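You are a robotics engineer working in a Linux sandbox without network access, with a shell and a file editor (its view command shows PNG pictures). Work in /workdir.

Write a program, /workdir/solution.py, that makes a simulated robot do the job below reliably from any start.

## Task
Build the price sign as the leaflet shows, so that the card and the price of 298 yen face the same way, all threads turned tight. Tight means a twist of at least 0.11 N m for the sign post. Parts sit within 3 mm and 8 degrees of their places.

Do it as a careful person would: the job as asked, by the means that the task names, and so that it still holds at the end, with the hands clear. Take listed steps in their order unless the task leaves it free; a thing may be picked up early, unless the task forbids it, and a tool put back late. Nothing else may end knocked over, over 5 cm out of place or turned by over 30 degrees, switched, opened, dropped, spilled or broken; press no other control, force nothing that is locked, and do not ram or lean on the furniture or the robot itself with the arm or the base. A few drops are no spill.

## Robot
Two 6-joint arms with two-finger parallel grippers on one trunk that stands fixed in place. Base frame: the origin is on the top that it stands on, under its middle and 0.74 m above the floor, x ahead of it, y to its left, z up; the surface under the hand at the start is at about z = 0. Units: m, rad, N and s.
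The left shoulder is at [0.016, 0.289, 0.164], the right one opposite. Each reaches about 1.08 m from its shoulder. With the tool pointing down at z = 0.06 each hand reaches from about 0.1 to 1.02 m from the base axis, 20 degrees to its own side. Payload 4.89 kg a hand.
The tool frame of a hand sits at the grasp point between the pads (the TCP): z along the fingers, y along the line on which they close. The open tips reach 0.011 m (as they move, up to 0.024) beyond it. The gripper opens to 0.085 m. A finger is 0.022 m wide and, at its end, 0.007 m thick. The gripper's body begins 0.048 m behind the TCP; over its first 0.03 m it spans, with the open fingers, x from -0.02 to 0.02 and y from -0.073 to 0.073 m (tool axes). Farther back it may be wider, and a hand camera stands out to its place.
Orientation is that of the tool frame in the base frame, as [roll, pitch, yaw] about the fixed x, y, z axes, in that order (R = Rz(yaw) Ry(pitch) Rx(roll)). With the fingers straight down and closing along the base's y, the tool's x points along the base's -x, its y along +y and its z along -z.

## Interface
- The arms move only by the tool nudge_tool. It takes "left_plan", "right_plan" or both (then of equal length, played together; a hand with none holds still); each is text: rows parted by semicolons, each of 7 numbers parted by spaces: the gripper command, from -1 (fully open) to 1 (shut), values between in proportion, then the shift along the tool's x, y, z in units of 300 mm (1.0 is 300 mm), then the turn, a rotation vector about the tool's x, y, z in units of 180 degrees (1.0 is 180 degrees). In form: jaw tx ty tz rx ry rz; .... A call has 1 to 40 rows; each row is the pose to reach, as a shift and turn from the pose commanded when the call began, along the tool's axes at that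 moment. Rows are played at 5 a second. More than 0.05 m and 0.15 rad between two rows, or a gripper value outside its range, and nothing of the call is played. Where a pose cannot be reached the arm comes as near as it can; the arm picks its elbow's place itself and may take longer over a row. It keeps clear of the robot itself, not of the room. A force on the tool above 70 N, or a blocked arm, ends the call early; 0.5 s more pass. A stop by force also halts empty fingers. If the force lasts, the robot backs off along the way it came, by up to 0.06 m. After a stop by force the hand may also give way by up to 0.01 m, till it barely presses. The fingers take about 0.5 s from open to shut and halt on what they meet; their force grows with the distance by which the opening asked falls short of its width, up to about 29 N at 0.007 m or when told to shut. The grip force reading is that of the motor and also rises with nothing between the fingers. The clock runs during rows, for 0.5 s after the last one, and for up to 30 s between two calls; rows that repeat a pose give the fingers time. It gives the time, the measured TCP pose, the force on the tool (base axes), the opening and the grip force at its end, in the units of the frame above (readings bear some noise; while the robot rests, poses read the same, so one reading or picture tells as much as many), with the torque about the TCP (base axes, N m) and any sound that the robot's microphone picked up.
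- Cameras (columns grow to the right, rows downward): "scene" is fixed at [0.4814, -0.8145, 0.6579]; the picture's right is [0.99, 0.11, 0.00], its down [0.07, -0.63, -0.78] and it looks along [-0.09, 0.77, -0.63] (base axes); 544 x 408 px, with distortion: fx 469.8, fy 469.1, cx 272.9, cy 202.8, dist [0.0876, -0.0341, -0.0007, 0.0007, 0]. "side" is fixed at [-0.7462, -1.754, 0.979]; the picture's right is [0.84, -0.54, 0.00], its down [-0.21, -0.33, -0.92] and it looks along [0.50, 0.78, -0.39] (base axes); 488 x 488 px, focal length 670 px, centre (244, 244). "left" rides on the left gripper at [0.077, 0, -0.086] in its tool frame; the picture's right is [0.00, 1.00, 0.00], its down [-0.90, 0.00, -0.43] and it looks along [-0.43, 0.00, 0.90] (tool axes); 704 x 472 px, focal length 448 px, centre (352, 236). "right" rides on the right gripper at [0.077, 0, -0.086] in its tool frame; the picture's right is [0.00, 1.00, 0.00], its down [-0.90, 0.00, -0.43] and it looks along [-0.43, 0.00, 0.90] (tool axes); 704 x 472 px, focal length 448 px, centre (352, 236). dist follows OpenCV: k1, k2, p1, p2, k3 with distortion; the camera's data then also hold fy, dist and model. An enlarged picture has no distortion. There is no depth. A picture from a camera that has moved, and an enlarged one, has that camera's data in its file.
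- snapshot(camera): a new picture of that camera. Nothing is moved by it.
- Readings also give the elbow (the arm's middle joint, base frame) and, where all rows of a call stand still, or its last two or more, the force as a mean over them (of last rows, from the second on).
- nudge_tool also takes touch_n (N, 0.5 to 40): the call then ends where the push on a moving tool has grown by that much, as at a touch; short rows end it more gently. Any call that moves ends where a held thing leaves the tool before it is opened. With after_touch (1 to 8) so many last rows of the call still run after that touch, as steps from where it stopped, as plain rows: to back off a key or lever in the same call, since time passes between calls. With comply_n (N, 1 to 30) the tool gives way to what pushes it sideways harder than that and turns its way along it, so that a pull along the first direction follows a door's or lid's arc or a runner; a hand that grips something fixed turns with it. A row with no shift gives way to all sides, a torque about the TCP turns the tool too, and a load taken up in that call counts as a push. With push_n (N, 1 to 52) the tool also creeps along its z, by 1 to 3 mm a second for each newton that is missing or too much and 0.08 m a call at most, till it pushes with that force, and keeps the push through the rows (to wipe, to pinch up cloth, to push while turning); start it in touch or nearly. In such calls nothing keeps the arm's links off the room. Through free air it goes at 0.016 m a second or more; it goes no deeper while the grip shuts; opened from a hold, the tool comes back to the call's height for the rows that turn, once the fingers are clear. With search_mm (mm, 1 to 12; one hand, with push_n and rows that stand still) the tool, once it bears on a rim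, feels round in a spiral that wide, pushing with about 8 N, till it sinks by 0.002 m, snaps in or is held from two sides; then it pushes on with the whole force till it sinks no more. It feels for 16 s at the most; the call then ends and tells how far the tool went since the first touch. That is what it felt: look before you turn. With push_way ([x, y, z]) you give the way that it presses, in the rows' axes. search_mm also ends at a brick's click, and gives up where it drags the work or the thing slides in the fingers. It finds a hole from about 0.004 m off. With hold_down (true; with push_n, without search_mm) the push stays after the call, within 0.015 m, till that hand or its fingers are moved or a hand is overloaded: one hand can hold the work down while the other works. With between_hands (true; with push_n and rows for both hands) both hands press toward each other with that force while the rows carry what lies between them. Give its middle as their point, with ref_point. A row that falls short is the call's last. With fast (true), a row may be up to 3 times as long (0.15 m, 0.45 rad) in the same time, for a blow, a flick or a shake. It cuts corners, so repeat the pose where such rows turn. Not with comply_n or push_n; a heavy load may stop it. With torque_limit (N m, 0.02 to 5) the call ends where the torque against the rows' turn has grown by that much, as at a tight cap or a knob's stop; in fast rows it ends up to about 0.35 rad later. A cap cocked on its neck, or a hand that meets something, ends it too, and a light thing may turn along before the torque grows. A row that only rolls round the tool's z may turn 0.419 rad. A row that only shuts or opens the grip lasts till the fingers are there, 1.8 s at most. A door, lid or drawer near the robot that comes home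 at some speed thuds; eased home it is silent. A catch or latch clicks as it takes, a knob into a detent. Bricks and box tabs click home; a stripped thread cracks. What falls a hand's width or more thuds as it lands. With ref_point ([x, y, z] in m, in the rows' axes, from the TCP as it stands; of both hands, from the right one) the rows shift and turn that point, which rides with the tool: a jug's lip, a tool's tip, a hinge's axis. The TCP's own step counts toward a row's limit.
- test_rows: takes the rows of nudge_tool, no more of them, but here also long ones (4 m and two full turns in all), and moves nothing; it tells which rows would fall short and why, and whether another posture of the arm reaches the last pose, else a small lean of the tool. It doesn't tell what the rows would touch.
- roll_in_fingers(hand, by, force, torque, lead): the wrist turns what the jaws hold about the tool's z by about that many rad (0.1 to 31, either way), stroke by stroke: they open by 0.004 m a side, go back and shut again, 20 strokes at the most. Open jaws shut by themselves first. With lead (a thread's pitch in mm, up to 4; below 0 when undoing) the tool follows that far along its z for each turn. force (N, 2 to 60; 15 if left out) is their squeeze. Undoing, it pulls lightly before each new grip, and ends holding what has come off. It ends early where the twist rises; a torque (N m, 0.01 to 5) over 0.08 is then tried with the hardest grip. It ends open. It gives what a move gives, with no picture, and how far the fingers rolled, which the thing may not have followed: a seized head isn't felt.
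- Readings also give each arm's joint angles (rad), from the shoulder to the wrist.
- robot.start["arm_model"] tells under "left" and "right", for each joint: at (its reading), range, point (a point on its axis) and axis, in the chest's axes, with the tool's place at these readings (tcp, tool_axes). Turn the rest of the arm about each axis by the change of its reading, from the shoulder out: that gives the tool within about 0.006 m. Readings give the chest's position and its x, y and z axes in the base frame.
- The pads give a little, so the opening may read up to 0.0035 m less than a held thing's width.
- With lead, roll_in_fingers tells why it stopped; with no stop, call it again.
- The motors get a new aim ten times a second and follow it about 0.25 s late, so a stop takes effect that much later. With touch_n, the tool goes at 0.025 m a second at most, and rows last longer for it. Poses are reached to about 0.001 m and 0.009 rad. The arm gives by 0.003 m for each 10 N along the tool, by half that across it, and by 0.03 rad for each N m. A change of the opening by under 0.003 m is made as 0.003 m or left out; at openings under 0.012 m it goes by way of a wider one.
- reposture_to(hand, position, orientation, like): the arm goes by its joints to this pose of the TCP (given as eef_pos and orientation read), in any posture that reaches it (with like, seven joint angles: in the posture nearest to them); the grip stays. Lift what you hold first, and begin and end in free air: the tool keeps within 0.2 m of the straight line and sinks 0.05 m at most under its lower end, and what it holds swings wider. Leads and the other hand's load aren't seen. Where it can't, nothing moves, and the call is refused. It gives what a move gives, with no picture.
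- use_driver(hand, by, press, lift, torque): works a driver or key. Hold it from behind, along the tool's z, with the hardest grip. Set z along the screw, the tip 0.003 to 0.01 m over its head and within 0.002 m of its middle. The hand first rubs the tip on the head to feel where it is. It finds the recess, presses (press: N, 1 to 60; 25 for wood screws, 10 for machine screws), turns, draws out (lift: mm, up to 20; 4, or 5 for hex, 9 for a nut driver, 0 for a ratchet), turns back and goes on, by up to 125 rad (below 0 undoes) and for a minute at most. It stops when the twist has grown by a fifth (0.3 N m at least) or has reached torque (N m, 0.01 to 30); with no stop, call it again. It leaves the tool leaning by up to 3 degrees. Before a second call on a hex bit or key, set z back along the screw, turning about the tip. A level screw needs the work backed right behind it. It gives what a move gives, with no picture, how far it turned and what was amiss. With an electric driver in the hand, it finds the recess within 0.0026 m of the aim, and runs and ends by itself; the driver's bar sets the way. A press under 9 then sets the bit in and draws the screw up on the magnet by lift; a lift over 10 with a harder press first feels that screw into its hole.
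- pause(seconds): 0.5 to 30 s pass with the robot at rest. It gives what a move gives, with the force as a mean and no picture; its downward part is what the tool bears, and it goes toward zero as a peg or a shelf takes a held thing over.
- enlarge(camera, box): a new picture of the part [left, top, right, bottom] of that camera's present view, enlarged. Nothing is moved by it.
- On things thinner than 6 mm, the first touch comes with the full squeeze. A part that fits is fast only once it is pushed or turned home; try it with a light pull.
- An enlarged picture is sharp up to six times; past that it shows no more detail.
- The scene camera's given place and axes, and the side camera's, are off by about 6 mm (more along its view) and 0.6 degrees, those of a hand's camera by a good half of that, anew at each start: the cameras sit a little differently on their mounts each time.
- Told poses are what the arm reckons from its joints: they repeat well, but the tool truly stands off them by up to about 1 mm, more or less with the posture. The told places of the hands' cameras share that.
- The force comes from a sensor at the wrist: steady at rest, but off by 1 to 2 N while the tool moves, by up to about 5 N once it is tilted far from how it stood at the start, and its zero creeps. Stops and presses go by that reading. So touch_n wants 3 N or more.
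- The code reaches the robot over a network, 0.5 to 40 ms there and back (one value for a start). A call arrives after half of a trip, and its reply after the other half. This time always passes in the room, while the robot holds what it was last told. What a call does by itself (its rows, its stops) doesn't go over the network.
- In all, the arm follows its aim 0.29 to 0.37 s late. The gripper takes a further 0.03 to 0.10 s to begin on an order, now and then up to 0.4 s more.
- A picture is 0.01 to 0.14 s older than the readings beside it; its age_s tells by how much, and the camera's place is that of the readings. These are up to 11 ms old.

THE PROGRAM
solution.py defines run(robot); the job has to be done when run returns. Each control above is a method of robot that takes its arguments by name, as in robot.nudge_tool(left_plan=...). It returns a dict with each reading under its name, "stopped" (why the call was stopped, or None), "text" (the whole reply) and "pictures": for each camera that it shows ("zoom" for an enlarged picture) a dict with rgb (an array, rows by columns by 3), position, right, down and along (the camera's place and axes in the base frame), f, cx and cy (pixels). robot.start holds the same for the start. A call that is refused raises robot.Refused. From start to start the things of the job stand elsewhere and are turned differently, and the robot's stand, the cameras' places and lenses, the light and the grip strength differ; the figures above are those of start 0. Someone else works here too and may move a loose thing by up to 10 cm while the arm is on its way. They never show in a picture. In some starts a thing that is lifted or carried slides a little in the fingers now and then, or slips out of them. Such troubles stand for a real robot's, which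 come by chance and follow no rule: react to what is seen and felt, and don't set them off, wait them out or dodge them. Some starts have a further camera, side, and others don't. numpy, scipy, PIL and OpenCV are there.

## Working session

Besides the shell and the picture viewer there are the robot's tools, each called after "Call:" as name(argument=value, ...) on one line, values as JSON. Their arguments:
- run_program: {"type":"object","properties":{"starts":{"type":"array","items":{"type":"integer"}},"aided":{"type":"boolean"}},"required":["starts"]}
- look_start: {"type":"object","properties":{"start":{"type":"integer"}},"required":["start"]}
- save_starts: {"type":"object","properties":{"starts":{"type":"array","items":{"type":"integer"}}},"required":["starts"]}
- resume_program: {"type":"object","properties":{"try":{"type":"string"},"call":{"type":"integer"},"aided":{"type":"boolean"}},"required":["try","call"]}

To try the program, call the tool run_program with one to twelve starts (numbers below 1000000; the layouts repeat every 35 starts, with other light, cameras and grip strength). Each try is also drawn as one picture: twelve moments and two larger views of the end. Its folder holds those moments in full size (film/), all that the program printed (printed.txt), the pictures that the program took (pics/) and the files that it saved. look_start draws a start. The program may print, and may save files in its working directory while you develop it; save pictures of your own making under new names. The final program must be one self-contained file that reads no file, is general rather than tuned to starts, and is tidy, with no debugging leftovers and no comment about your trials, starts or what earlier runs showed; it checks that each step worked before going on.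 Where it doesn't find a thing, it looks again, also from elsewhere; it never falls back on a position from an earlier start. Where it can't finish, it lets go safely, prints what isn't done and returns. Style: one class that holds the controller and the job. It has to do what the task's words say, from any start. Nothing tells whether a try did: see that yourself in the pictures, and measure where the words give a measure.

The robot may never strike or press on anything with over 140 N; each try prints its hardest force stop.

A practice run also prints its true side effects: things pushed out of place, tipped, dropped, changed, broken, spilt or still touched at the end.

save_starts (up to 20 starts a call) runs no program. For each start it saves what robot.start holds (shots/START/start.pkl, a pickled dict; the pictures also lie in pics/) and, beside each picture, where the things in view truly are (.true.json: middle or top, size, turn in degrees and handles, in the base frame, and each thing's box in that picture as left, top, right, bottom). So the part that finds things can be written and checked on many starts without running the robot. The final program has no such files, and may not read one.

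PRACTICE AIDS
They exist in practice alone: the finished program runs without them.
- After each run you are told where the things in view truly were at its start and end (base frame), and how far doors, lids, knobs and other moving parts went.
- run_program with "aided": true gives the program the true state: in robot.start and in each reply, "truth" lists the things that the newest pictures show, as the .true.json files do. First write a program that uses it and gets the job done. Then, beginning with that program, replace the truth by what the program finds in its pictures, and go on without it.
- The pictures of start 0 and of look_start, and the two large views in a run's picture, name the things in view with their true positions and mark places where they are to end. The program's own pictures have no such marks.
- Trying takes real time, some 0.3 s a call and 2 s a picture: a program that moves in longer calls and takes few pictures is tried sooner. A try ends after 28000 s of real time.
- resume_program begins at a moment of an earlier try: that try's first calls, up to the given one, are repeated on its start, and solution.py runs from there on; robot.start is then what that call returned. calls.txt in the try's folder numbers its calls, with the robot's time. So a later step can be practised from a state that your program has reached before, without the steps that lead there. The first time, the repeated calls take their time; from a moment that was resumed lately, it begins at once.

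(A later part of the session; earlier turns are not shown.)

```bash
cd /workdir/dev; cat p2_arm.py p3_plan.py
```

```text
    # ------------------------------------------------------------------ the robot's body

    @staticmethod
    def arm_shape(hand, tool):
        """The arm with its tool at this pose: spheres for its links and the wrist's roll; None if out of reach."""
        mirror = MIRROR[hand]
        along, across = tool[:3, 2] * mirror, tool[:3, 0] * mirror
        wrist = tool[:3, 3] * mirror - HAND_LENGTH * along
        span = np.hypot(*(wrist - ARM_BASE)[:2])
        if span < WRIST_OFFSET + 0.03:
            return None
        pan = np.arctan2(*(wrist - ARM_BASE)[1::-1]) - np.arcsin(WRIST_OFFSET / span)
        out, side = np.array([np.cos(pan), np.sin(pan), 0]), np.array([-np.sin(pan), np.cos(pan), 0])
        link = unit(np.cross(along, side))
        knuckle = wrist - WRIST_LINK * link
        u, v = (knuckle - ARM_BASE) @ out, (knuckle - ARM_BASE)[2]
        cosine = (u * u + v * v - UPPER_ARM ** 2 - FOREARM ** 2) / (2 * UPPER_ARM * FOREARM)
        if not -0.95 < cosine < 0.97 or abs(along @ side) > 0.9:
            return None
        bend = np.arccos(cosine)
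        lift = np.arctan2(u, v) - np.arctan2(FOREARM * np.sin(bend), UPPER_ARM + FOREARM * cosine)
        if lift < -1.55 or abs(pan) > 2.8:
            return None
        elbow = ARM_BASE + UPPER_ARM * (np.sin(lift) * out + np.cos(lift) * UP)
        near = np.vstack([beads(ARM_BASE * [1, 1, 0.1], ARM_BASE * [1, 1, 0.2], 0.08, 1),
                          beads(ARM_BASE * [1, 1, 0.45], ARM_BASE * [1, 1, 1.12], 0.06, 4),
                          beads(ARM_BASE + 0.04 * side, ARM_BASE + 0.158 * side, 0.06, 5),
                          beads(ARM_BASE + 0.138 * side, elbow + 0.138 * side, 0.052, 12)])
        middle = np.vstack([beads(elbow + 0.02 * side, elbow + 0.147 * side, 0.056, 4),
                            beads(elbow + 0.007 * side, knuckle - 0.127 * side, 0.04, 11)])
        far = np.vstack([beads(knuckle - 0.147 * side, knuckle, 0.042, 5),
                         beads(knuckle - 0.02 * link, wrist, 0.042, 4),
                         beads(wrist - 0.02 * along, wrist + 0.1 * along, 0.042, 4)])
        for spheres in (near, middle, far):
            spheres[:, :3] *= mirror
        roll = np.arctan2(np.cross(-link, across) @ along, -link @ across)
        return Record(near=near, middle=middle, far=far, roll=roll, pan=pan)

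    @staticmethod
    def tip_reach(opening):
        """How far the finger tips stand out beyond the TCP; they swing on links."""
        sine = 0.635 - (FULL_OPENING - opening) / 2 / 0.05715
        return 0.011 + 0.05715 * (np.sqrt(1 - sine ** 2) - 0.7725)

    def hand_shape(self, tool, opening):
        """Spheres for the fingers, the gripper's body and the camera."""
        half, tip = opening / 2, self.tip_reach(opening)
        pads = [(x, half + 0.0035, tip - depth, 0.005) for x in (-0.006, 0, 0.006) for depth in (0.005, 0.014)]
        pads += [(0, half + 0.006, tip - 0.026, 0.011)]
        links = [(0, half + 0.012, tip - 0.046, 0.015), (0, half * 0.75 + 0.025, tip - 0.062, 0.016),
                 (0, half * 0.3 + 0.04, -0.08, 0.02)]
        spheres = np.array([(x, side * y, z, r) for x, y, z, r in pads + links for side in (-1, 1)]
                           + [(0, 0, -0.068, 0.022), (0, 0, -0.095, 0.03), (0, 0, -0.13, 0.04),
                              (0.082, 0, -0.1, 0.019), (0.055, 0, -0.113, 0.014), (-0.043, 0, -0.103, 0.024)])
        spheres[:, :3] = moved(tool, spheres[:, :3])
        return spheres

    @staticmethod
    def gap_between(a, b):
        distances = np.linalg.norm(a[:, None, :3] - b[None, :, :3], axis=2)
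        return (distances - a[:, None, 3] - b[None, :, 3]).min()

    def body_gap(self, hand, tool, opening, other_tool=None):
        """The room to spare between this arm and itself, the trunk and the other arm."""
        arm = self.arm_shape(hand, tool)
        if arm is None or abs(arm.roll) > 2.95:
            return -1.0
        gripper = self.hand_shape(tool, opening)
        moving = np.vstack([arm.near[9:], arm.middle, arm.far, gripper])
        gaps = [self.gap_between(np.vstack([arm.far, gripper]), arm.near) - 0.033,
                self.gap_between(gripper[-3:], arm.middle) - 0.01,
                self.gap_between(moving, TRUNK) - 0.01]
        other_tool = self.aim[OTHER[hand]] if other_tool is None else other_tool
        other = self.arm_shape(OTHER[hand], other_tool)
        if other is not None:
            spheres = [other.near, other.middle, other.far, self.hand_shape(other_tool, FULL_OPENING)]
            gaps.append(self.gap_between(moving, np.vstack(spheres)) - 0.05)
        return min(gaps)

    # ------------------------------------------------------------------ moving

    def tool(self, hand):
        """The measured pose of the tool."""
        pose = shift(*self.reading[hand + "_eef_pos"])
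        pose[:3, :3] = Rotation.from_euler("xyz", self.reading[hand + "_orientation"]).as_matrix()
        return pose

    def opening(self, hand):
        return self.reading[hand + "_grip_width"]

    def force(self, hand):
        return np.array(self.reading[hand + "_ft_force"])

    def keep_reading(self, hand, reply):
        """Takes a reply over and keeps the commanded pose within one step of the controller from the measured one."""
        self.reading = reply
        tool, aim = self.tool(hand), self.aim[hand]
        slack = 0.0 if reply["stopped"] else 1.0
        offset = np.clip(aim[:3, 3] - tool[:3, 3], -0.0008 * slack, 0.0008 * slack)
        twist = np.clip(rotation_vector(inverse(tool) @ aim), -0.006 * slack, 0.006 * slack)
        self.aim[hand] = shift(*offset) @ tool @ turn(*twist)
        if self.held[hand]:
            self.held[hand].pose = tool @ self.held[hand].grip

    def play(self, hand, poses, **options):
        """Moves the tool through the poses, a row each, and tells why it stopped, if it did."""
        for first in range(0, len(poses), 40):
            chunk, back = poses[first:first + 40], inverse(self.aim[hand])
            rows = [[self.jaw[hand], *(back @ pose)[:3, 3] / 0.3, *rotation_vector(back @ pose) / np.pi] for pose in chunk]
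            plan = "; ".join(" ".join(f"{value:.6f}" for value in row) for row in rows)
            reply = self.robot.nudge_tool(**{hand + "_plan": plan}, **options)
            self.aim[hand] = chunk[-1]
            if first + 40 >= len(poses) or reply["stopped"]:
                self.keep_reading(hand, reply)
                return reply["stopped"]

    def set_opening(self, hand, opening):
        """Chooses the opening that the next rows ask for."""
        self.jaw[hand] = float(np.clip(1 - 2 * opening / FULL_OPENING, -1, 1))

    def move_fingers(self, hand, opening):
        self.set_opening(hand, opening)
        self.play(hand, [self.aim[hand]] * 2)

    @staticmethod
    def line(start, goal, step=0.045, spin=None, pivot=None):
        """Poses from start to goal: straight, or round the pivot; spin is the turn about the upright."""
        if spin is None:
            spin = rotation_vector(goal @ inverse(start))[2]
        rest = rotation_vector(inverse(start) @ turn(z=-spin) @ goal)
        a, b = start[:3, 3], goal[:3, 3]
        length = np.linalg.norm(b - a)
        if pivot is not None:
            from_pivot, to_pivot = complex(*(a - pivot)[:2]), complex(*(b - pivot)[:2])
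            sweep = np.log(to_pivot / from_pivot)
            length = np.hypot(abs(sweep) * max(abs(from_pivot), abs(to_pivot)), b[2] - a[2])
        count = int(np.ceil(max(length / step, (abs(spin) + np.linalg.norm(rest)) / 0.135, 1)))
        shares = np.arange(1, count + 1) / count
        if count > 1:
            shares = np.r_[0.4 / count, shares[:-1], 1 - 0.4 / count, 1]
        poses = []
        for share in shares:
            pose = turn(z=spin * share) @ start @ turn(*rest * share)
            pose[:3, 3] = a + (b - a) * share
            if pivot is not None:
                point = from_pivot * np.exp(sweep * share)
                pose[:2, 3] = pivot[:2] + [point.real, point.imag]
            poses.append(pose)
        return poses

    @staticmethod
    def at_height(pose, height):
        return shift(z=height - pose[2, 3]) @ pose

    def follow(self, hand, poses):
        """Moves through free air and settles at the last pose."""
        goal = poses[-1]
        for _ in range(3):
            stopped = self.play(hand, poses + [goal])
            miss = np.linalg.norm((self.tool(hand) - goal)[:3, 3])
            if stopped or miss > 0.03:
                break
            if miss < 0.002:
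                return
            poses = self.line(self.aim[hand], goal)
        raise Trouble(f"the {hand} arm did not get there ({stopped or 'out of reach'})")

    def go(self, hand, goal, step=0.045):
        self.follow(hand, self.line(self.aim[hand], goal, step))

    def draw_back(self, hand):
        """Backs the empty hand out along its fingers, or as much upward as it takes to keep clear of the robot."""
        start = self.aim[hand]
        goals = [shift(*0.06 * unit(share * UP - (1 - share) * start[:3, 2])) @ start for share in (0, 0.35, 0.7, 1)]
        goal = max(goals, key=lambda goal: min(self.body_gap(hand, goal, self.opening(hand)), 0))
        self.play(hand, self.line(start, goal, 0.02) + [goal])

    # ------------------------------------------------------------------ keeping clear

    @staticmethod
    def corners(kind):
        """Points all over the outline of a part."""
        points = []
        for *middle, a, b, c, _ in SHAPES[kind]:
            spans = [np.linspace(-half, half, 2 + int(half / 0.015)) for half in (a, b, c)]
            points += [np.add(middle, point) for point in product(*spans)]
        return np.array(points)

    @staticmethod
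    def distance_to(thing, points):
        """How far each point lies outside the thing."""
        solids = SHAPES[thing.kind]
        local = np.abs(((points - thing.pose[:3, 3]) @ thing.pose[:3, :3])[:, None] - solids[:, :3])
        out = local - solids[:, 3:6]
        to_drum = np.hypot(local[..., 0], local[..., 1]) - solids[:, 3]
        out[..., :2] = np.where(solids[:, 6:] > 0, np.stack([to_drum, np.full_like(to_drum, -1)], -1), out[..., :2])
        return (np.linalg.norm(np.maximum(out, 0), axis=2) + np.minimum(out.max(2), 0)).min(1)

    def room_gap(self, spheres, but=None):
        """The least distance from the spheres to the things on the table."""
        gap = 1.0
        for thing in self.things:
            reach = np.linalg.norm(spheres[:, :3] - thing.pose[:3, 3], axis=1).min()
            if thing is not but and reach < (0.45 if thing.kind == "leaflet" else 0.25):
                spare = 0.012 if thing.kind == "leaflet" else 0.0
                gap = min(gap, (self.distance_to(thing, spheres[:, :3]) - spheres[:, 3]).min() - spare)
        return gap

    def work_gap(self, hand, tool, opening, other_tool, but):
        """The room to spare for a hand at work on a part; below 0, the pose will not do."""
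        body = self.body_gap(hand, tool, opening, other_tool)
        if body < -0.03:
            return body
        spheres = np.vstack([self.hand_shape(tool, opening), self.arm_shape(hand, tool).far])
        height = spheres[:, 2] - spheres[:, 3]
        return min(body, self.room_gap(spheres, but) - 0.003, height.min() + 0.02, height[FINGER_BEADS:].min() - 0.008)

    def travel_gaps(self, hand, tool):
        """The room around the arm and its load: to the robot, to the things, and to the table."""
        part = self.held[hand]
        opening = part.pinch.width if part else max(self.opening(hand), (1 - self.jaw[hand]) / 2 * FULL_OPENING)
        body = self.body_gap(hand, tool, opening)
        if body <= -1:
            return np.full(3, -1.0)
        arm = self.arm_shape(hand, tool)
        spheres = np.vstack([self.hand_shape(tool, opening), arm.far, arm.middle])
        if part:
            load = np.pad(moved(tool @ part.grip, self.corners(part.kind)), ((0, 0), (0, 1)))
            other = self.arm_shape(OTHER[hand], self.aim[OTHER[hand]])
            body = min(body, self.gap_between(load, np.vstack([TRUNK, arm.near, other.near])) - 0.015)
            spheres = np.vstack([spheres, load])
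        return np.array([body, self.room_gap(spheres, part), (spheres[:, 2] - spheres[:, 3]).min()])

    def way_up(self, hand, pose, height, slack):
        """Key poses from this one to the height, first back or outward if the arm's own base is in the way."""
        floor = np.minimum(self.travel_gaps(hand, pose), (0, 0.015, 0)) - (slack, 0.003, 0.003)
        outward = unit((pose[:3, 3] - ARM_BASE * MIRROR[hand]) * [1, 1, 0])
        steps = [moved(turn(z=angle), outward * far) for far in (0.06, 0.14) for angle in (0, 0.7, -0.7, 1.4, -1.4)]
        for step in [np.zeros(3), -0.06 * pose[:3, 2], *steps, *(step + 0.05 * UP for step in steps)]:
            aside = shift(*step) @ pose
            keys = [pose, aside, self.at_height(aside, max(height, aside[2, 3]))]
            if all((self.travel_gaps(hand, between) >= floor).all() for between in self.through(keys, 0.02)):
                return keys
        return None

    def through(self, keys, step):
        legs = [self.line(a, b, step) for a, b in zip(keys, keys[1:]) if not np.allclose(a, b, atol=1e-4)]
        return [pose for leg in legs for pose in leg]

    def route(self, hand, start, goal, slack):
        """Poses that rise, cross over clear of the robot and the things, and sink to the goal."""
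        base, step = ARM_BASE * MIRROR[hand], 0.035 if self.held[hand] else 0.045
        spin = wrapped(heading(goal @ turn(z=np.pi / 2)) - heading(start @ turn(z=np.pi / 2)))
        for height in LEVELS:
            up, down = self.way_up(hand, start, height, slack), self.way_up(hand, goal, height, slack)
            if up is None or down is None:
                continue
            ends = np.minimum(self.travel_gaps(hand, up[-1]), self.travel_gaps(hand, down[-1]))
            floor = (max(min(ends[0], 0), -0.02) - slack, 0.05 - 2 * slack if self.held[hand] else 0.025, 0.11)
            for pivot, extra in product((None, base, base - [0.15, 0, 0]), (0, -np.sign(spin) * 2 * np.pi)):
                across = self.line(up[-1], down[-1], step, spin + extra, pivot)
                if all((self.travel_gaps(hand, pose) >= floor).all() for pose in across):
                    return self.through(up, step) + across + self.through(down[::-1], step)
        return None

    def way_to(self, hand, goal):
        """Poses of a clear route, by way of a pose ahead of the arm if there is no direct one; None if there is none."""
        detours = [[]] + [[self.park_pose(hand, bearing)] for bearing in (0.9, 0.3, -0.4)]
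        for slack in (0.003, 0.015):
            if all(any(self.way_up(hand, end, height, slack) for height in LEVELS) for end in (self.aim[hand], goal)):
                for stops in detours:
                    keys = [self.aim[hand], *stops, goal]
                    legs = [self.route(hand, a, b, slack) for a, b in zip(keys, keys[1:])]
                    if None not in legs:
                        return sum(legs, [])
        return None

    def travel(self, hand, goal):
        poses = self.way_to(hand, goal)
        if poses is None:
            raise Trouble(f"the {hand} arm finds no way there")
        self.follow(hand, poses)

    @contextmanager
    def supposing(self, *parts):
        """Lets a plan change what is known of the hands and these parts, and takes it all back."""
        aim, held, states = dict(self.aim), dict(self.held), [dict(vars(part)) for part in parts]
        try:
            yield
        finally:
            self.aim, self.held = aim, held
            for part, state in zip(parts, states):
                vars(part).update(state)

    def suppose_parked(self, hand, bearing):
        """Goes on planning as if way had been made for the hand."""
        if self.body_gap(OTHER[hand], self.park_pose(OTHER[hand], bearing), FULL_OPENING) < 0.01:
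            self.aim[hand] = self.park_pose(hand, 0.3)
        self.aim[OTHER[hand]] = self.park_pose(OTHER[hand], bearing)

    @staticmethod
    def park_pose(hand, bearing):
        place = (ARM_BASE * [1, 1, 0] + 0.42 * np.array([np.cos(bearing), np.sin(bearing), 1])) * MIRROR[hand]
        return flat(*place, bearing * MIRROR[hand][1]) @ DOWN

    def best_park(self, hand, poses):
        """The nearest bearing at which the other arm leaves this one room at these poses."""
        gaps = [min(self.body_gap(hand, pose, 0, self.park_pose(OTHER[hand], bearing)) for pose in poses) for bearing in PARKS]
        return next(bearing for bearing, gap in zip(PARKS, gaps) if gap > min(0.04, max(gaps) - 0.002))

    def park(self, hand, bearing=PARKS[0]):
        if not np.allclose(self.aim[hand], self.park_pose(hand, bearing), atol=0.02):
            self.travel(hand, self.park_pose(hand, bearing))

    def make_way(self, hand, bearing):
        """Parks the other arm so that this one has room; this one draws back first if it is in the way of that."""
        if self.body_gap(OTHER[hand], self.park_pose(OTHER[hand], bearing), FULL_OPENING) < 0.01:
            self.travel(hand, self.park_pose(hand, 0.3))
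        self.park(OTHER[hand], bearing)
        self.busy = hand

    # ------------------------------------------------------------------ choosing grips

    @staticmethod
    def stand_off(grasp):
        """The pose from which a part is looked at and approached."""
        return shift(z=0.03) @ grasp @ shift(z=-0.085)

    def grasp_gap(self, way, part, other_tool):
        gap = 1.0
        for pose in (way.tool, shift(z=0.03) @ way.tool, self.stand_off(way.tool)):
            gap = min(gap, self.work_gap(way.hand, pose, way.pinch.opening, other_tool, part))
            if gap < -0.03 or gap < 0 and self.room_gap(self.hand_shape(pose, way.pinch.opening), part) < 0:
                return -1.0
        return gap

    def placing(self, hand, part, hold, goal, turns, other_tool=None):
        """The turn of the goal that suits a part that is held like this best, and the room to spare with it."""
        opening = min(hold.pinch.width + 0.014, hold.pinch.opening)

        def rating(angle):
            tool = goal @ turn(z=angle) @ inverse(hold.grip)
            if tool[2, 2] > -0.4:
                return -1.0, angle, -1.0
            gap = min(self.work_gap(hand, shift(z=rise) @ tool, opening, other_tool, part) for rise in (0, 0.04, 0.12))
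            roll = abs(self.arm_shape(hand, tool).roll) if gap > -0.03 else np.pi
            return min(gap, 0.012) - 0.001 * roll, angle, gap
        return max(map(rating, turns))[1:]

    def finger_tips(self, tool, opening):
        return moved(tool, list(product((-0.011, 0.011), (-opening / 2, opening / 2), [self.tip_reach(opening)])))

    def within(self, part, tool, width):
        """The tool's pose in the part, drawn back till the finger tips pass neither its underside nor the side it lies on."""
        outline, up = self.corners(part.kind), part.pose[2, :3]
        side = np.argmax(np.abs(up))
        for axis, spare in ((UP, 0.002), (np.eye(3)[side] * np.sign(up[side]), 0.0005 if part.kind == "tile" else 0.002)):
            tool = shift(*axis * max((outline @ axis).min() + spare - (self.finger_tips(tool, width) @ axis).min(), 0)) @ tool
        return tool

    def grasps(self, part):
        """The ways to take a part, the plainest first."""
        ways, is_standing = [], stands(part.pose)
        for rank, hold in enumerate(PINCHES[part.kind][:1 if is_standing else None]):
            yaws = ROUND if part.kind in ROUND_KINDS and is_standing else (0, np.pi)
            for place, yaw, tilt in product(hold.places, yaws, TILTS if is_standing else ALL_TILTS):
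                in_part = hold.frame @ shift(place) @ turn(z=yaw) @ turn(y=tilt) @ DOWN @ shift(z=-PINCH_DEPTH)
                if (part.pose @ in_part)[2, 2] > -0.4 or abs((part.pose @ in_part)[2, 1]) > 0.6:
                    continue
                drawn_back = self.within(part, in_part, hold.width)
                tool, palm = part.pose @ drawn_back, self.hand_shape(part.pose @ drawn_back, hold.width)[-6:]
                bite = -self.distance_to(part, moved(tool, [(x, 0, self.tip_reach(hold.width) - 0.002) for x in (-0.009, 0, 0.009)]))
                if (self.distance_to(part, palm[:, :3]) < palm[:, 3] - 0.002).any() or not is_standing and (
                        bite.max() < -0.001 or self.finger_tips(tool, hold.opening)[:, 2].min() < -0.001 or part.kind == "post" and hold.mounts):
                    continue
                cost = np.arccos(-tool[2, 2].clip(-1, 1)) + 12 * abs(place) + 0.5 * sum(np.allclose(tool, miss, atol=0.03) for miss in self.misses)
                if not is_standing:
                    can_stand, *can_lie = [(rest @ in_part)[2, 2] < -0.55 for rest in (np.eye(4), *LAID[part.kind])]
                    cost += 1.5 * (not can_stand) * (2 - any(can_lie)) + abs(tool[2, 1]) + 0.1 * rank
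                for hand in HANDS:
                    if arm := self.arm_shape(hand, tool):
                        ways.append(Record(hand=hand, tool=tool, grip=inverse(drawn_back), pinch=hold, mounts=hold.mounts and place == 0,
                                           cost=cost + 0.04 * abs(arm.roll) + 0.1 * (hand != self.busy)))
        return sorted(ways, key=lambda way: way.cost)

    def rated_grasps(self, part, goal):
        """The ways to take a part that leave room for the hand, the best first; direct ones also mount it."""
        waiting = []
        for way in self.grasps(part):
            while waiting and waiting[0].rating <= way.cost:
                yield waiting.pop(0)
            way.park = self.best_park(way.hand, [way.tool, self.stand_off(way.tool)])
            other_tool = self.park_pose(OTHER[way.hand], way.park)
            way.gap = self.grasp_gap(way, part, other_tool)
            if way.gap > -0.02:
                way.turn, room = self.placing(way.hand, part, way, goal, TURNS[part.kind], other_tool) if way.mounts else (0, -1)
                way.direct = room > 0
                way.rating = (way.cost + 0.7 * (not way.direct) + 0.08 * PARKS.index(way.park)
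                              + 30 * max(0.008 - way.gap, 0) + 400 * np.clip(-way.gap, 0, 0.01))
                waiting = sorted(waiting + [way], key=lambda other: other.rating)
        yield from waiting

    def choose_grasp(self, part, target, stops, tries, least_gap):
        """The best way to take the part that the arm can follow through to the target, with so many stopovers at most."""
        goal = self.pose_of(target)
        for way in islice(self.rated_grasps(part, goal), tries):
            if way.gap < least_gap or not (stops or way.direct):
                continue
            with self.supposing(part):
                hand = way.hand
                self.suppose_parked(hand, way.park)
                if self.way_to(hand, self.stand_off(way.tool)):
                    self.held[hand], self.aim[hand] = part, shift(z=0.03) @ way.tool
                    part.grip, part.pinch = way.grip, way.pinch
                    if (self.way_to(hand, self.lookout(hand, goal @ turn(z=way.turn), target.entry)) if way.direct
                            else self.stopover(hand, target, stops - 1)):
                        return way
        return None

    @staticmethod
    def pose_of(place):
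        return place.holder.pose @ place.seat if place.holder else place.seat

    def the(self, kind):
        return next(thing for thing in self.things if thing.kind == kind)

    def empty_slots(self, part):
        """The places that hold a tile or the card upright and are not taken."""
        rack = self.the(f"{part.kind} rack")
        slots = [Record(holder=rack, seat=shift(x, 0, 0.006), entry=0.014) for x in (RACK_SLOTS if part.kind == "tile" else [0])]
        slots += [Record(holder=self.sign, seat=shift(x, 0, 0.056), entry=0.016) for x in SLOTS if part.kind == "tile"]
        return [Record(**{**vars(slot), "seat": slot.seat @ turn(z=yaw)}) for slot in slots for yaw in (0, np.pi)
                if all(apart(other.pose, self.pose_of(slot)) > 0.02 for other in self.things if other.kind == part.kind and other is not part)]

    def free_spots(self, hand, part, rests):
        """The places on the table where the held part can be put down in one of these poses, the roomy and handy ones first."""
        rests = [rest for rest in rests if (rest @ inverse(part.grip))[2, 2] < -0.4]
        middle, base = self.corners(part.kind).mean(0), shift(*ARM_BASE * MIRROR[hand])
        spots = [flat(x, y, 0, yaw) @ shift(*-moved(rest, middle)[:2]) @ rest for rest in rests
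                 for x, y, yaw in product(np.arange(0.16, 0.53, 0.04), np.arange(-0.4, 0.5, 0.04), ROUND[::3])]
        spots.sort(key=lambda spot: abs(apart(spot, base) - 0.42) + 0.5 * apart(spot, self.aim[hand]))
        outline = self.corners(part.kind)
        for least, most in ((0.04, np.inf), (0.02, 0.04)):
            for spot in spots:
                if least < self.room_gap(np.pad(moved(spot, outline), ((0, 0), (0, 1))), part) <= most:
                    yield Record(holder=None, seat=spot, entry=0.0)

    def stopover(self, hand, target, stops):
        """A place where the held part can be put down to be taken anew, standing or, with one more stop, lying; or None."""
        part = self.held[hand]
        choices = [(0, self.empty_slots(part) if part.kind in LEANING else self.free_spots(hand, part, [np.eye(4)]))]
        if stops and part.kind in LAID:
            choices.append((1, self.free_spots(hand, part, LAID[part.kind])))
        for stops, places in choices:
            roomy = (place for place in places if self.placing(hand, part, part, self.pose_of(place), [0])[1] > (0 if place.holder else 0.008))
            for place in islice(roomy, 20):
                over = shift(z=place.entry + 0.05) @ self.pose_of(place) @ inverse(part.grip)
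                with self.supposing(part):
                    self.held[hand], self.aim[hand], part.pose = None, over, self.pose_of(place)
                    leads_on = target is None or self.choose_grasp(part, target, stops, 2 + stops, 0.003)
                if leads_on and self.way_to(hand, over):
                    return place
        return None
```

```bash
cd /workdir/dev; cat p4_see.py
```

```text
    # ------------------------------------------------------------------ pictures

    def picture(self, hand, window=None):
        """A new picture from the hand's camera, or an enlarged part of one."""
        if window is None:
            data = self.robot.snapshot(camera=hand)["pictures"][hand]
        else:
            data = self.robot.enlarge(camera=hand, box=[int(value) for value in window])["pictures"]["zoom"]
        view = self.view_from(hand, self.tool(hand), self.tool(OTHER[hand]), self.opening(hand))
        view.rgb, view.f, view.centre = data["rgb"].astype(np.float32), data["f"], np.array([data["cx"], data["cy"]]) - 0.5
        return view

    def close_up(self, hand, points):
        """An enlarged picture of the points."""
        pixels = self.project(self.view_from(hand, self.tool(hand), self.tool(OTHER[hand]), 0), points)
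        half = PICTURE_SIZE / 2 * np.clip((np.ptp(pixels, axis=0) / PICTURE_SIZE).max() * 1.15 + 0.03, 0.2, 1)
        middle = np.clip((pixels.min(0) + pixels.max(0)) / 2, half, PICTURE_SIZE - half)
        return self.picture(hand, [*(middle - half), *(middle + half)])

    def view_from(self, hand, tool, other_tool, opening):
        """The camera's data for this pose of the tool, with the parts of the robot that may stand in its way."""
        tip = self.tip_reach(opening)
        fingers = np.array([box(length, width, tip - back, tip - front, y=side * (opening / 2 + inner + width / 2))
                            for length, inner, width, back, front in FINGER for side in (-1, 1)])
        own, other = self.arm_shape(hand, tool), self.arm_shape(OTHER[hand], other_tool)
        spheres = [TRUNK, self.hand_shape(other_tool, self.opening(OTHER[hand]))]
        spheres += ([own.near, own.middle] if own else []) + ([other.near, other.middle, other.far] if other else [])
        return Record(hand=hand, tool=tool, fingers=fingers, spheres=np.vstack(spheres), masks=None,
                      f=FOCAL_LENGTH, centre=PICTURE_SIZE / 2)

    def camera(self, view):
        return view.tool @ self.mounts[view.hand]

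    def project(self, view, points):
        """Columns and rows at which the points show."""
        local = moved(inverse(self.camera(view)), points)
        return local[..., :2] / np.maximum(local[..., 2:], 1e-3) * view.f + view.centre

    def colours(self, view, pixels):
        """Red, green and blue at these pixels, with the camera's colour cast taken out."""
        where = np.moveaxis(pixels[..., ::-1], -1, 0)
        planes = [map_coordinates(view.rgb[..., i], where, order=1, mode="nearest") for i in range(3)]
        return np.stack(planes, -1) / self.greys[view.hand]

    @staticmethod
    def tint(colours, name):
        """A measure that falls from a surface of this kind to what lies around it."""
        red, green, blue = np.moveaxis(colours, -1, 0)
        if name in ("red", "orange"):
            return (red - green) / (red + green + 0.15)
        if name in ("yellow", "wood"):
            return (green - blue) / (green + blue + 0.15)
        return np.sqrt((green + 2 * blue) / 3) if name == "bright" else -np.sqrt((2 * red + green) / 3)

    @staticmethod
    def entry(solids, origin, rays, shrink=0.0):
        """After what share of each ray it first enters one of the solids; infinite if it never does."""
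        start, half, rays = origin - solids[:, :3], solids[:, 3:6] - shrink, rays[:, None] + 1e-12
        first, last = (-half * np.sign(rays) - start) / rays, (half * np.sign(rays) - start) / rays
        square, inner = (rays[..., :2] ** 2).sum(2), (rays[..., :2] * start[:, :2]).sum(2)
        rest = inner ** 2 - square * ((start[:, :2] ** 2).sum(1) - half[:, 0] ** 2)
        root, is_drum = np.sign(rest) * np.sqrt(np.abs(rest)), solids[:, 6] > 0
        first[:, is_drum, :2] = ((-inner - root) / square)[:, is_drum, None]
        last[:, is_drum, :2] = ((-inner + root) / square)[:, is_drum, None]
        first, last = first.max(2), last.min(2)
        return np.where((first < last) & (last > 0), first, np.inf).min(1)

    def in_sight(self, view, points, things, merging=None):
        """Which points the picture shows; with merging, not those in front of a thing of that colour either."""
        eye, pixels = self.camera(view)[:3, 3], self.project(view, points)
        rays = points - eye
        seen = ((pixels > 4) & (pixels < PICTURE_SIZE - 5)).all(1)
        seen &= self.entry(view.fingers, self.mounts[view.hand][:3, 3], rays @ view.tool[:3, :3]) > 1
        centres = view.spheres[:, :3] - eye
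        shares = np.clip(rays @ centres.T / (rays ** 2).sum(1)[:, None], 0, 1)
        squares = (centres ** 2).sum(1) - shares * (2 * rays @ centres.T - shares * (rays ** 2).sum(1)[:, None])
        seen &= (squares > (view.spheres[:, 3] + 0.004) ** 2).all(1)
        for thing in things:
            share = self.entry(SHAPES[thing.kind], moved(inverse(thing.pose), eye), rays @ thing.pose[:3, :3], 0.0004)
            seen &= np.isinf(share) if merging and BODY.get(thing.kind) == merging else share > 1
        return seen

    # ------------------------------------------------------------------ fitting models to edges

    @staticmethod
    def outline(corners, pixels):
        """Points on the outline of a convex piece whose corners show at these pixels, and the outline's way at each."""
        order = cv2.convexHull(pixels.astype(np.float32), returnPoints=False)[:, 0]
        points, ways = [], []
        for a, b in zip(corners[order], corners[np.roll(order, -1)]):
            length = np.linalg.norm(b - a)
            count = 1 if length < 0.003 else int(np.clip(length / 0.003, 4, 40))
            points.append(a + np.outer((np.arange(count) + 0.7) / (count + 0.4), b - a))
            ways.append(np.tile((b - a) / length, (count, 1)))
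        return np.vstack(points), np.vstack(ways), pixels[order]

    def edges(self, view, kind, pose, things):
        """The edges of a thing that the picture should show, in the thing's frame, each group with its tint."""
        pieces, groups = looks(kind, pose), []
        outlines = [self.outline(corners, self.project(view, moved(pose, corners))) for *_, corners in pieces]
        hulls = [hull for (_, is_body, _), (*_, hull) in zip(pieces, outlines) if is_body]
        for (tint, is_body, _), (points, ways, own) in zip(pieces, outlines):
            places = moved(pose, points)
            if is_body:
                seen, pixels = self.in_sight(view, places, things, tint), self.project(view, places)[:, None]
                for hull in hulls:
                    inward = unit(np.roll(hull, -1, 0) - hull)[:, ::-1] * [-1, 1]
                    seen &= hull is own or ((pixels - hull) * inward).sum(2).min(1) < 0.1
            else:
                seen = self.in_sight(view, places, things + [Record(kind=kind, pose=pose)] * (kind != "leaflet"))
            groups.append((tint, points[seen], ways[seen]))
        return groups

    def find_edges(self, view, pose, tint, points, ways, reach):
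        """Across each edge, within reach: the pixel where the tint falls most, the edge's normal and that fall."""
        places = moved(pose, points)
        pixels = self.project(view, places)
        along = unit(self.project(view, moved(pose, points + 1e-4 * ways)) - pixels)
        normals = along[:, ::-1] * [1, -1]
        width = float(np.clip(reach * view.f / np.linalg.norm(places - self.camera(view)[:3, 3], axis=1).mean(), 1.5, 60))
        steps = np.arange(-int(width * 2) - 8, int(width * 2) + 9) / 2
        grid = pixels[:, None, None] + steps[:, None, None] * normals[:, None, None] + np.arange(-1, 2)[:, None] * along[:, None, None]
        colours = self.colours(view, grid).mean(2)
        either_way = tint in ("any", "shiny")
        profile = np.sqrt(colours) if either_way else self.tint(colours, tint)
        fall = -gaussian_filter1d(profile, 1.6, axis=1, order=1)[:, 7:-7] * 6
        fall = np.abs(fall).mean(2) if either_way else fall
        steps, rows = steps[7:-7], np.arange(len(points))
        peaks = (fall[:, 1:-1] >= fall[:, :-2]) & (fall[:, 1:-1] > fall[:, 2:])
        best = (np.minimum(fall[:, 1:-1], 0.25 + 0.2 * fall[:, 1:-1]) * peaks * (1 - 0.5 * (steps[1:-1] / width) ** 2)).argmax(1) + 1
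        before, at, after = fall[rows, best - 1], fall[rows, best], fall[rows, best + 1]
        offsets = steps[best] + np.clip(0.25 * (before - after) / np.minimum(before - 2 * at + after, -1e-9), -0.25, 0.25)
        return pixels + offsets[:, None] * normals, normals, np.maximum(at, 0) * peaks[rows, best - 1], width

    def fit(self, views, edges_in, pose, freedom, reach, frame=np.eye(4)):
        """Moves a model till its edges lie on those of the pictures.

        freedom: how far it may be off along and about the axes of a frame in it. Gives the pose, the share
        of the edges that were found there, that of the first piece's worst side, their number, and how uncertain each
        of the six values remains.
        """
        freedom, values, start = np.array(freedom, float), np.zeros(6), pose

        def posed(values):
            return start @ frame @ shift(*values[:3] * freedom[:3]) @ turn(*values[3:] * freedom[3:]) @ inverse(frame)
        for reach in np.geomspace(reach, 0.0008, 2 + int(np.log2(reach / 0.0008) * 1.3)).tolist() + [0.0008]:
            pose = posed(values)
            sets = [(view, points, *self.find_edges(view, pose, tint, points, ways, reach), piece, tint not in ("any", "dim"))
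                    for view in views for piece, (tint, points, ways) in enumerate(edges_in(view, pose)) if len(points)]
            if not sets:
                return Record(pose=start, share=0.0, worst=0.0, count=0, doubt=freedom)
            falls = np.concatenate([entry[4] for entry in sets])
            widths, pieces, telling = np.vstack([np.tile(entry[5:], (len(entry[4]), 1)) for entry in sets]).T

            def misses(values):
                return np.concatenate([((self.project(view, moved(posed(values), points)) - found) * normals).sum(1)
                                       for view, points, found, normals, *_ in sets])
            miss = misses(values)
            slopes = np.stack([(misses(values + 0.01 * axis) - miss) / 0.01 for axis in np.eye(6)], 1)
            change = np.zeros(6)
            for scale in (1, 0.6, 0.4, 0.25, 0.25):
                spread = np.maximum(scale * widths, 0.5)
                weights = np.clip(falls / FAINT - 0.5, 0, 1) / (1 + ((miss + slopes @ change) / spread) ** 2) ** 2 / spread
                stiffness = slopes.T @ (slopes * weights[:, None]) + np.eye(6)
                change = -np.linalg.solve(stiffness, slopes.T @ (weights * miss) + values)
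            values, miss = values + change, miss + slopes @ change
        found = (falls > FAINT) & (np.abs(miss) < np.maximum(widths, 1.3))
        facing = np.concatenate([np.arctan2(*entry[3].T) for entry in sets])
        sides = (pieces * 4 + np.round(facing * 2 / np.pi) % 4).astype(int)
        sizes = np.bincount(sides)[sides]
        weights = telling * np.minimum(sizes, 6) / sizes
        worst = min((found[sides == side].mean() for side in range(4) if (sides == side).sum() > 9), default=1.0)
        return Record(pose=posed(values), share=weights @ found / max(weights.sum(), 1), worst=worst, count=telling.sum(),
                      doubt=np.sqrt(np.diag(np.linalg.inv(stiffness))) * freedom)

    def standing_near(self, pose, but):
        return [thing for thing in self.things if thing is not but and apart(thing.pose, pose) < 0.4]

    def locate(self, views, kind, pose, freedom, reach, but=None, frame=np.eye(4)):
        """Fits a thing of this kind to the pictures, from about this pose."""
        near = self.standing_near(pose, but)
        return self.fit(views, lambda view, at: self.edges(view, kind, at, near), pose, freedom, reach, frame)

    def locate_on_table(self, views, kind, pose, play, reach, but=None, loose=0.0):
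        """Fits a thing that may have slid or turned on what it rests on; a loose one may also lean otherwise."""
        spin = 0 if kind in ROUND_KINDS and stands(pose) else play * (10 if stands(pose) else 20)
        middle = inverse(pose) @ shift(*moved(pose, self.corners(kind).mean(0)))
        freedom = play, play, loose, loose * 40, loose * 40, spin
        fits = [self.locate(views, kind, pose, freedom, reach, but, middle)]
        if kind in ("post", "tube") and not stands(pose) and fits[0].share > 0.2:
            # The gleams along a lying metal part are easily taken for its edges.
            fits += [self.locate(views, kind, shift(*aside * pose[:3, 1]) @ fits[0].pose, freedom, 0.003, but, middle)
                     for aside in (-0.006, -0.003, 0.003, 0.006)]
        return max(fits, key=lambda fit: fit.share)

    def locate_seated(self, views, part, pose):
        """Fits a part that sits on a holder at about this pose; one that leans in its slot is given upright, with its lean."""
        if part.kind not in (*LEANING, "flag"):
            return self.locate(views, part.kind, pose, (0.001, 0.001, 0.0015, 0.02, 0.015, 0.01), 0.004, part)
        slot = shift(z=-0.078 * (part.kind == "flag"))
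        fit = max((self.locate(views, part.kind, pose @ slot @ turn(x=lean) @ inverse(slot), (0.002, 0.0007, 0, 0.02, 0, 0.02), 0.004, part, slot)
                   for lean in (0, 0.025, -0.025, 0.055, -0.055)), key=lambda fit: fit.share)
        fit.lean = rotation_vector(inverse(pose) @ fit.pose)[0]
        fit.pose = fit.pose @ slot @ turn(x=-fit.lean) @ inverse(slot)
        return fit

    def calibrate(self, hand, views):
        """Finds how the camera sits on the hand from its pictures of the fully open fingers."""
        greys = [view.rgb[(view.rgb.min(2) > 70) & (np.ptp(view.rgb, axis=2) < 0.25 * view.rgb.max(2))] for view in views]
        self.greys[hand] = np.median(np.vstack(greys), axis=0)
        groups, shares = [], np.linspace(0, 1, 12)[:, None]
        for tint, *ends in FINGER_EDGES:
            for side, (a, b) in ((1, ends), (-1, ends[::-1])):
                a, b = np.multiply([a, b], [1e-3, side * 1e-3, 1e-3])
                groups.append((tint, a + shares * (b - a), np.tile(unit(b - a), (12, 1))))

        def edges_in(view, pose):
            shown = [np.abs(2 * self.project(view, moved(pose, points)) - PICTURE_SIZE) < PICTURE_SIZE - 12 for _, points, _ in groups]
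            return [(tint, points[ok], ways[ok]) for (tint, points, ways), ok in zip(groups, np.all(shown, 2))]
        views = [Record(**{**vars(view), "tool": np.eye(4)}) for view in views]
        result = self.fit(views, edges_in, np.eye(4), [0.004] * 3 + [0.008] * 3, 0.008)
        if result.share > 0.6:
            self.mounts[hand] = inverse(result.pose) @ self.mounts[hand]
        return result.share > 0.6

    def locate_with_load(self, views, holder, freedom, reach):
        """Fits a thing together with the parts that sit firmly on it."""
        members = [(holder, np.eye(4))] + [(part, part.seat) for part in self.things if part.holder is holder]

        def edges_in(view, pose):
            things = [Record(kind=part.kind, pose=pose @ seat) for part, seat in members]
            others = [thing for thing in self.standing_near(pose, holder) if thing.holder is not holder]
            return [(tint, moved(seat, points), ways @ seat[:3, :3].T) for thing, (_, seat) in zip(things, members)
                    if thing.kind not in (*LEANING, "flag")
                    for tint, points, ways in self.edges(view, thing.kind, thing.pose, others + [t for t in things if t is not thing])]
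        return self.fit(views, edges_in, holder.pose, freedom, reach)
```

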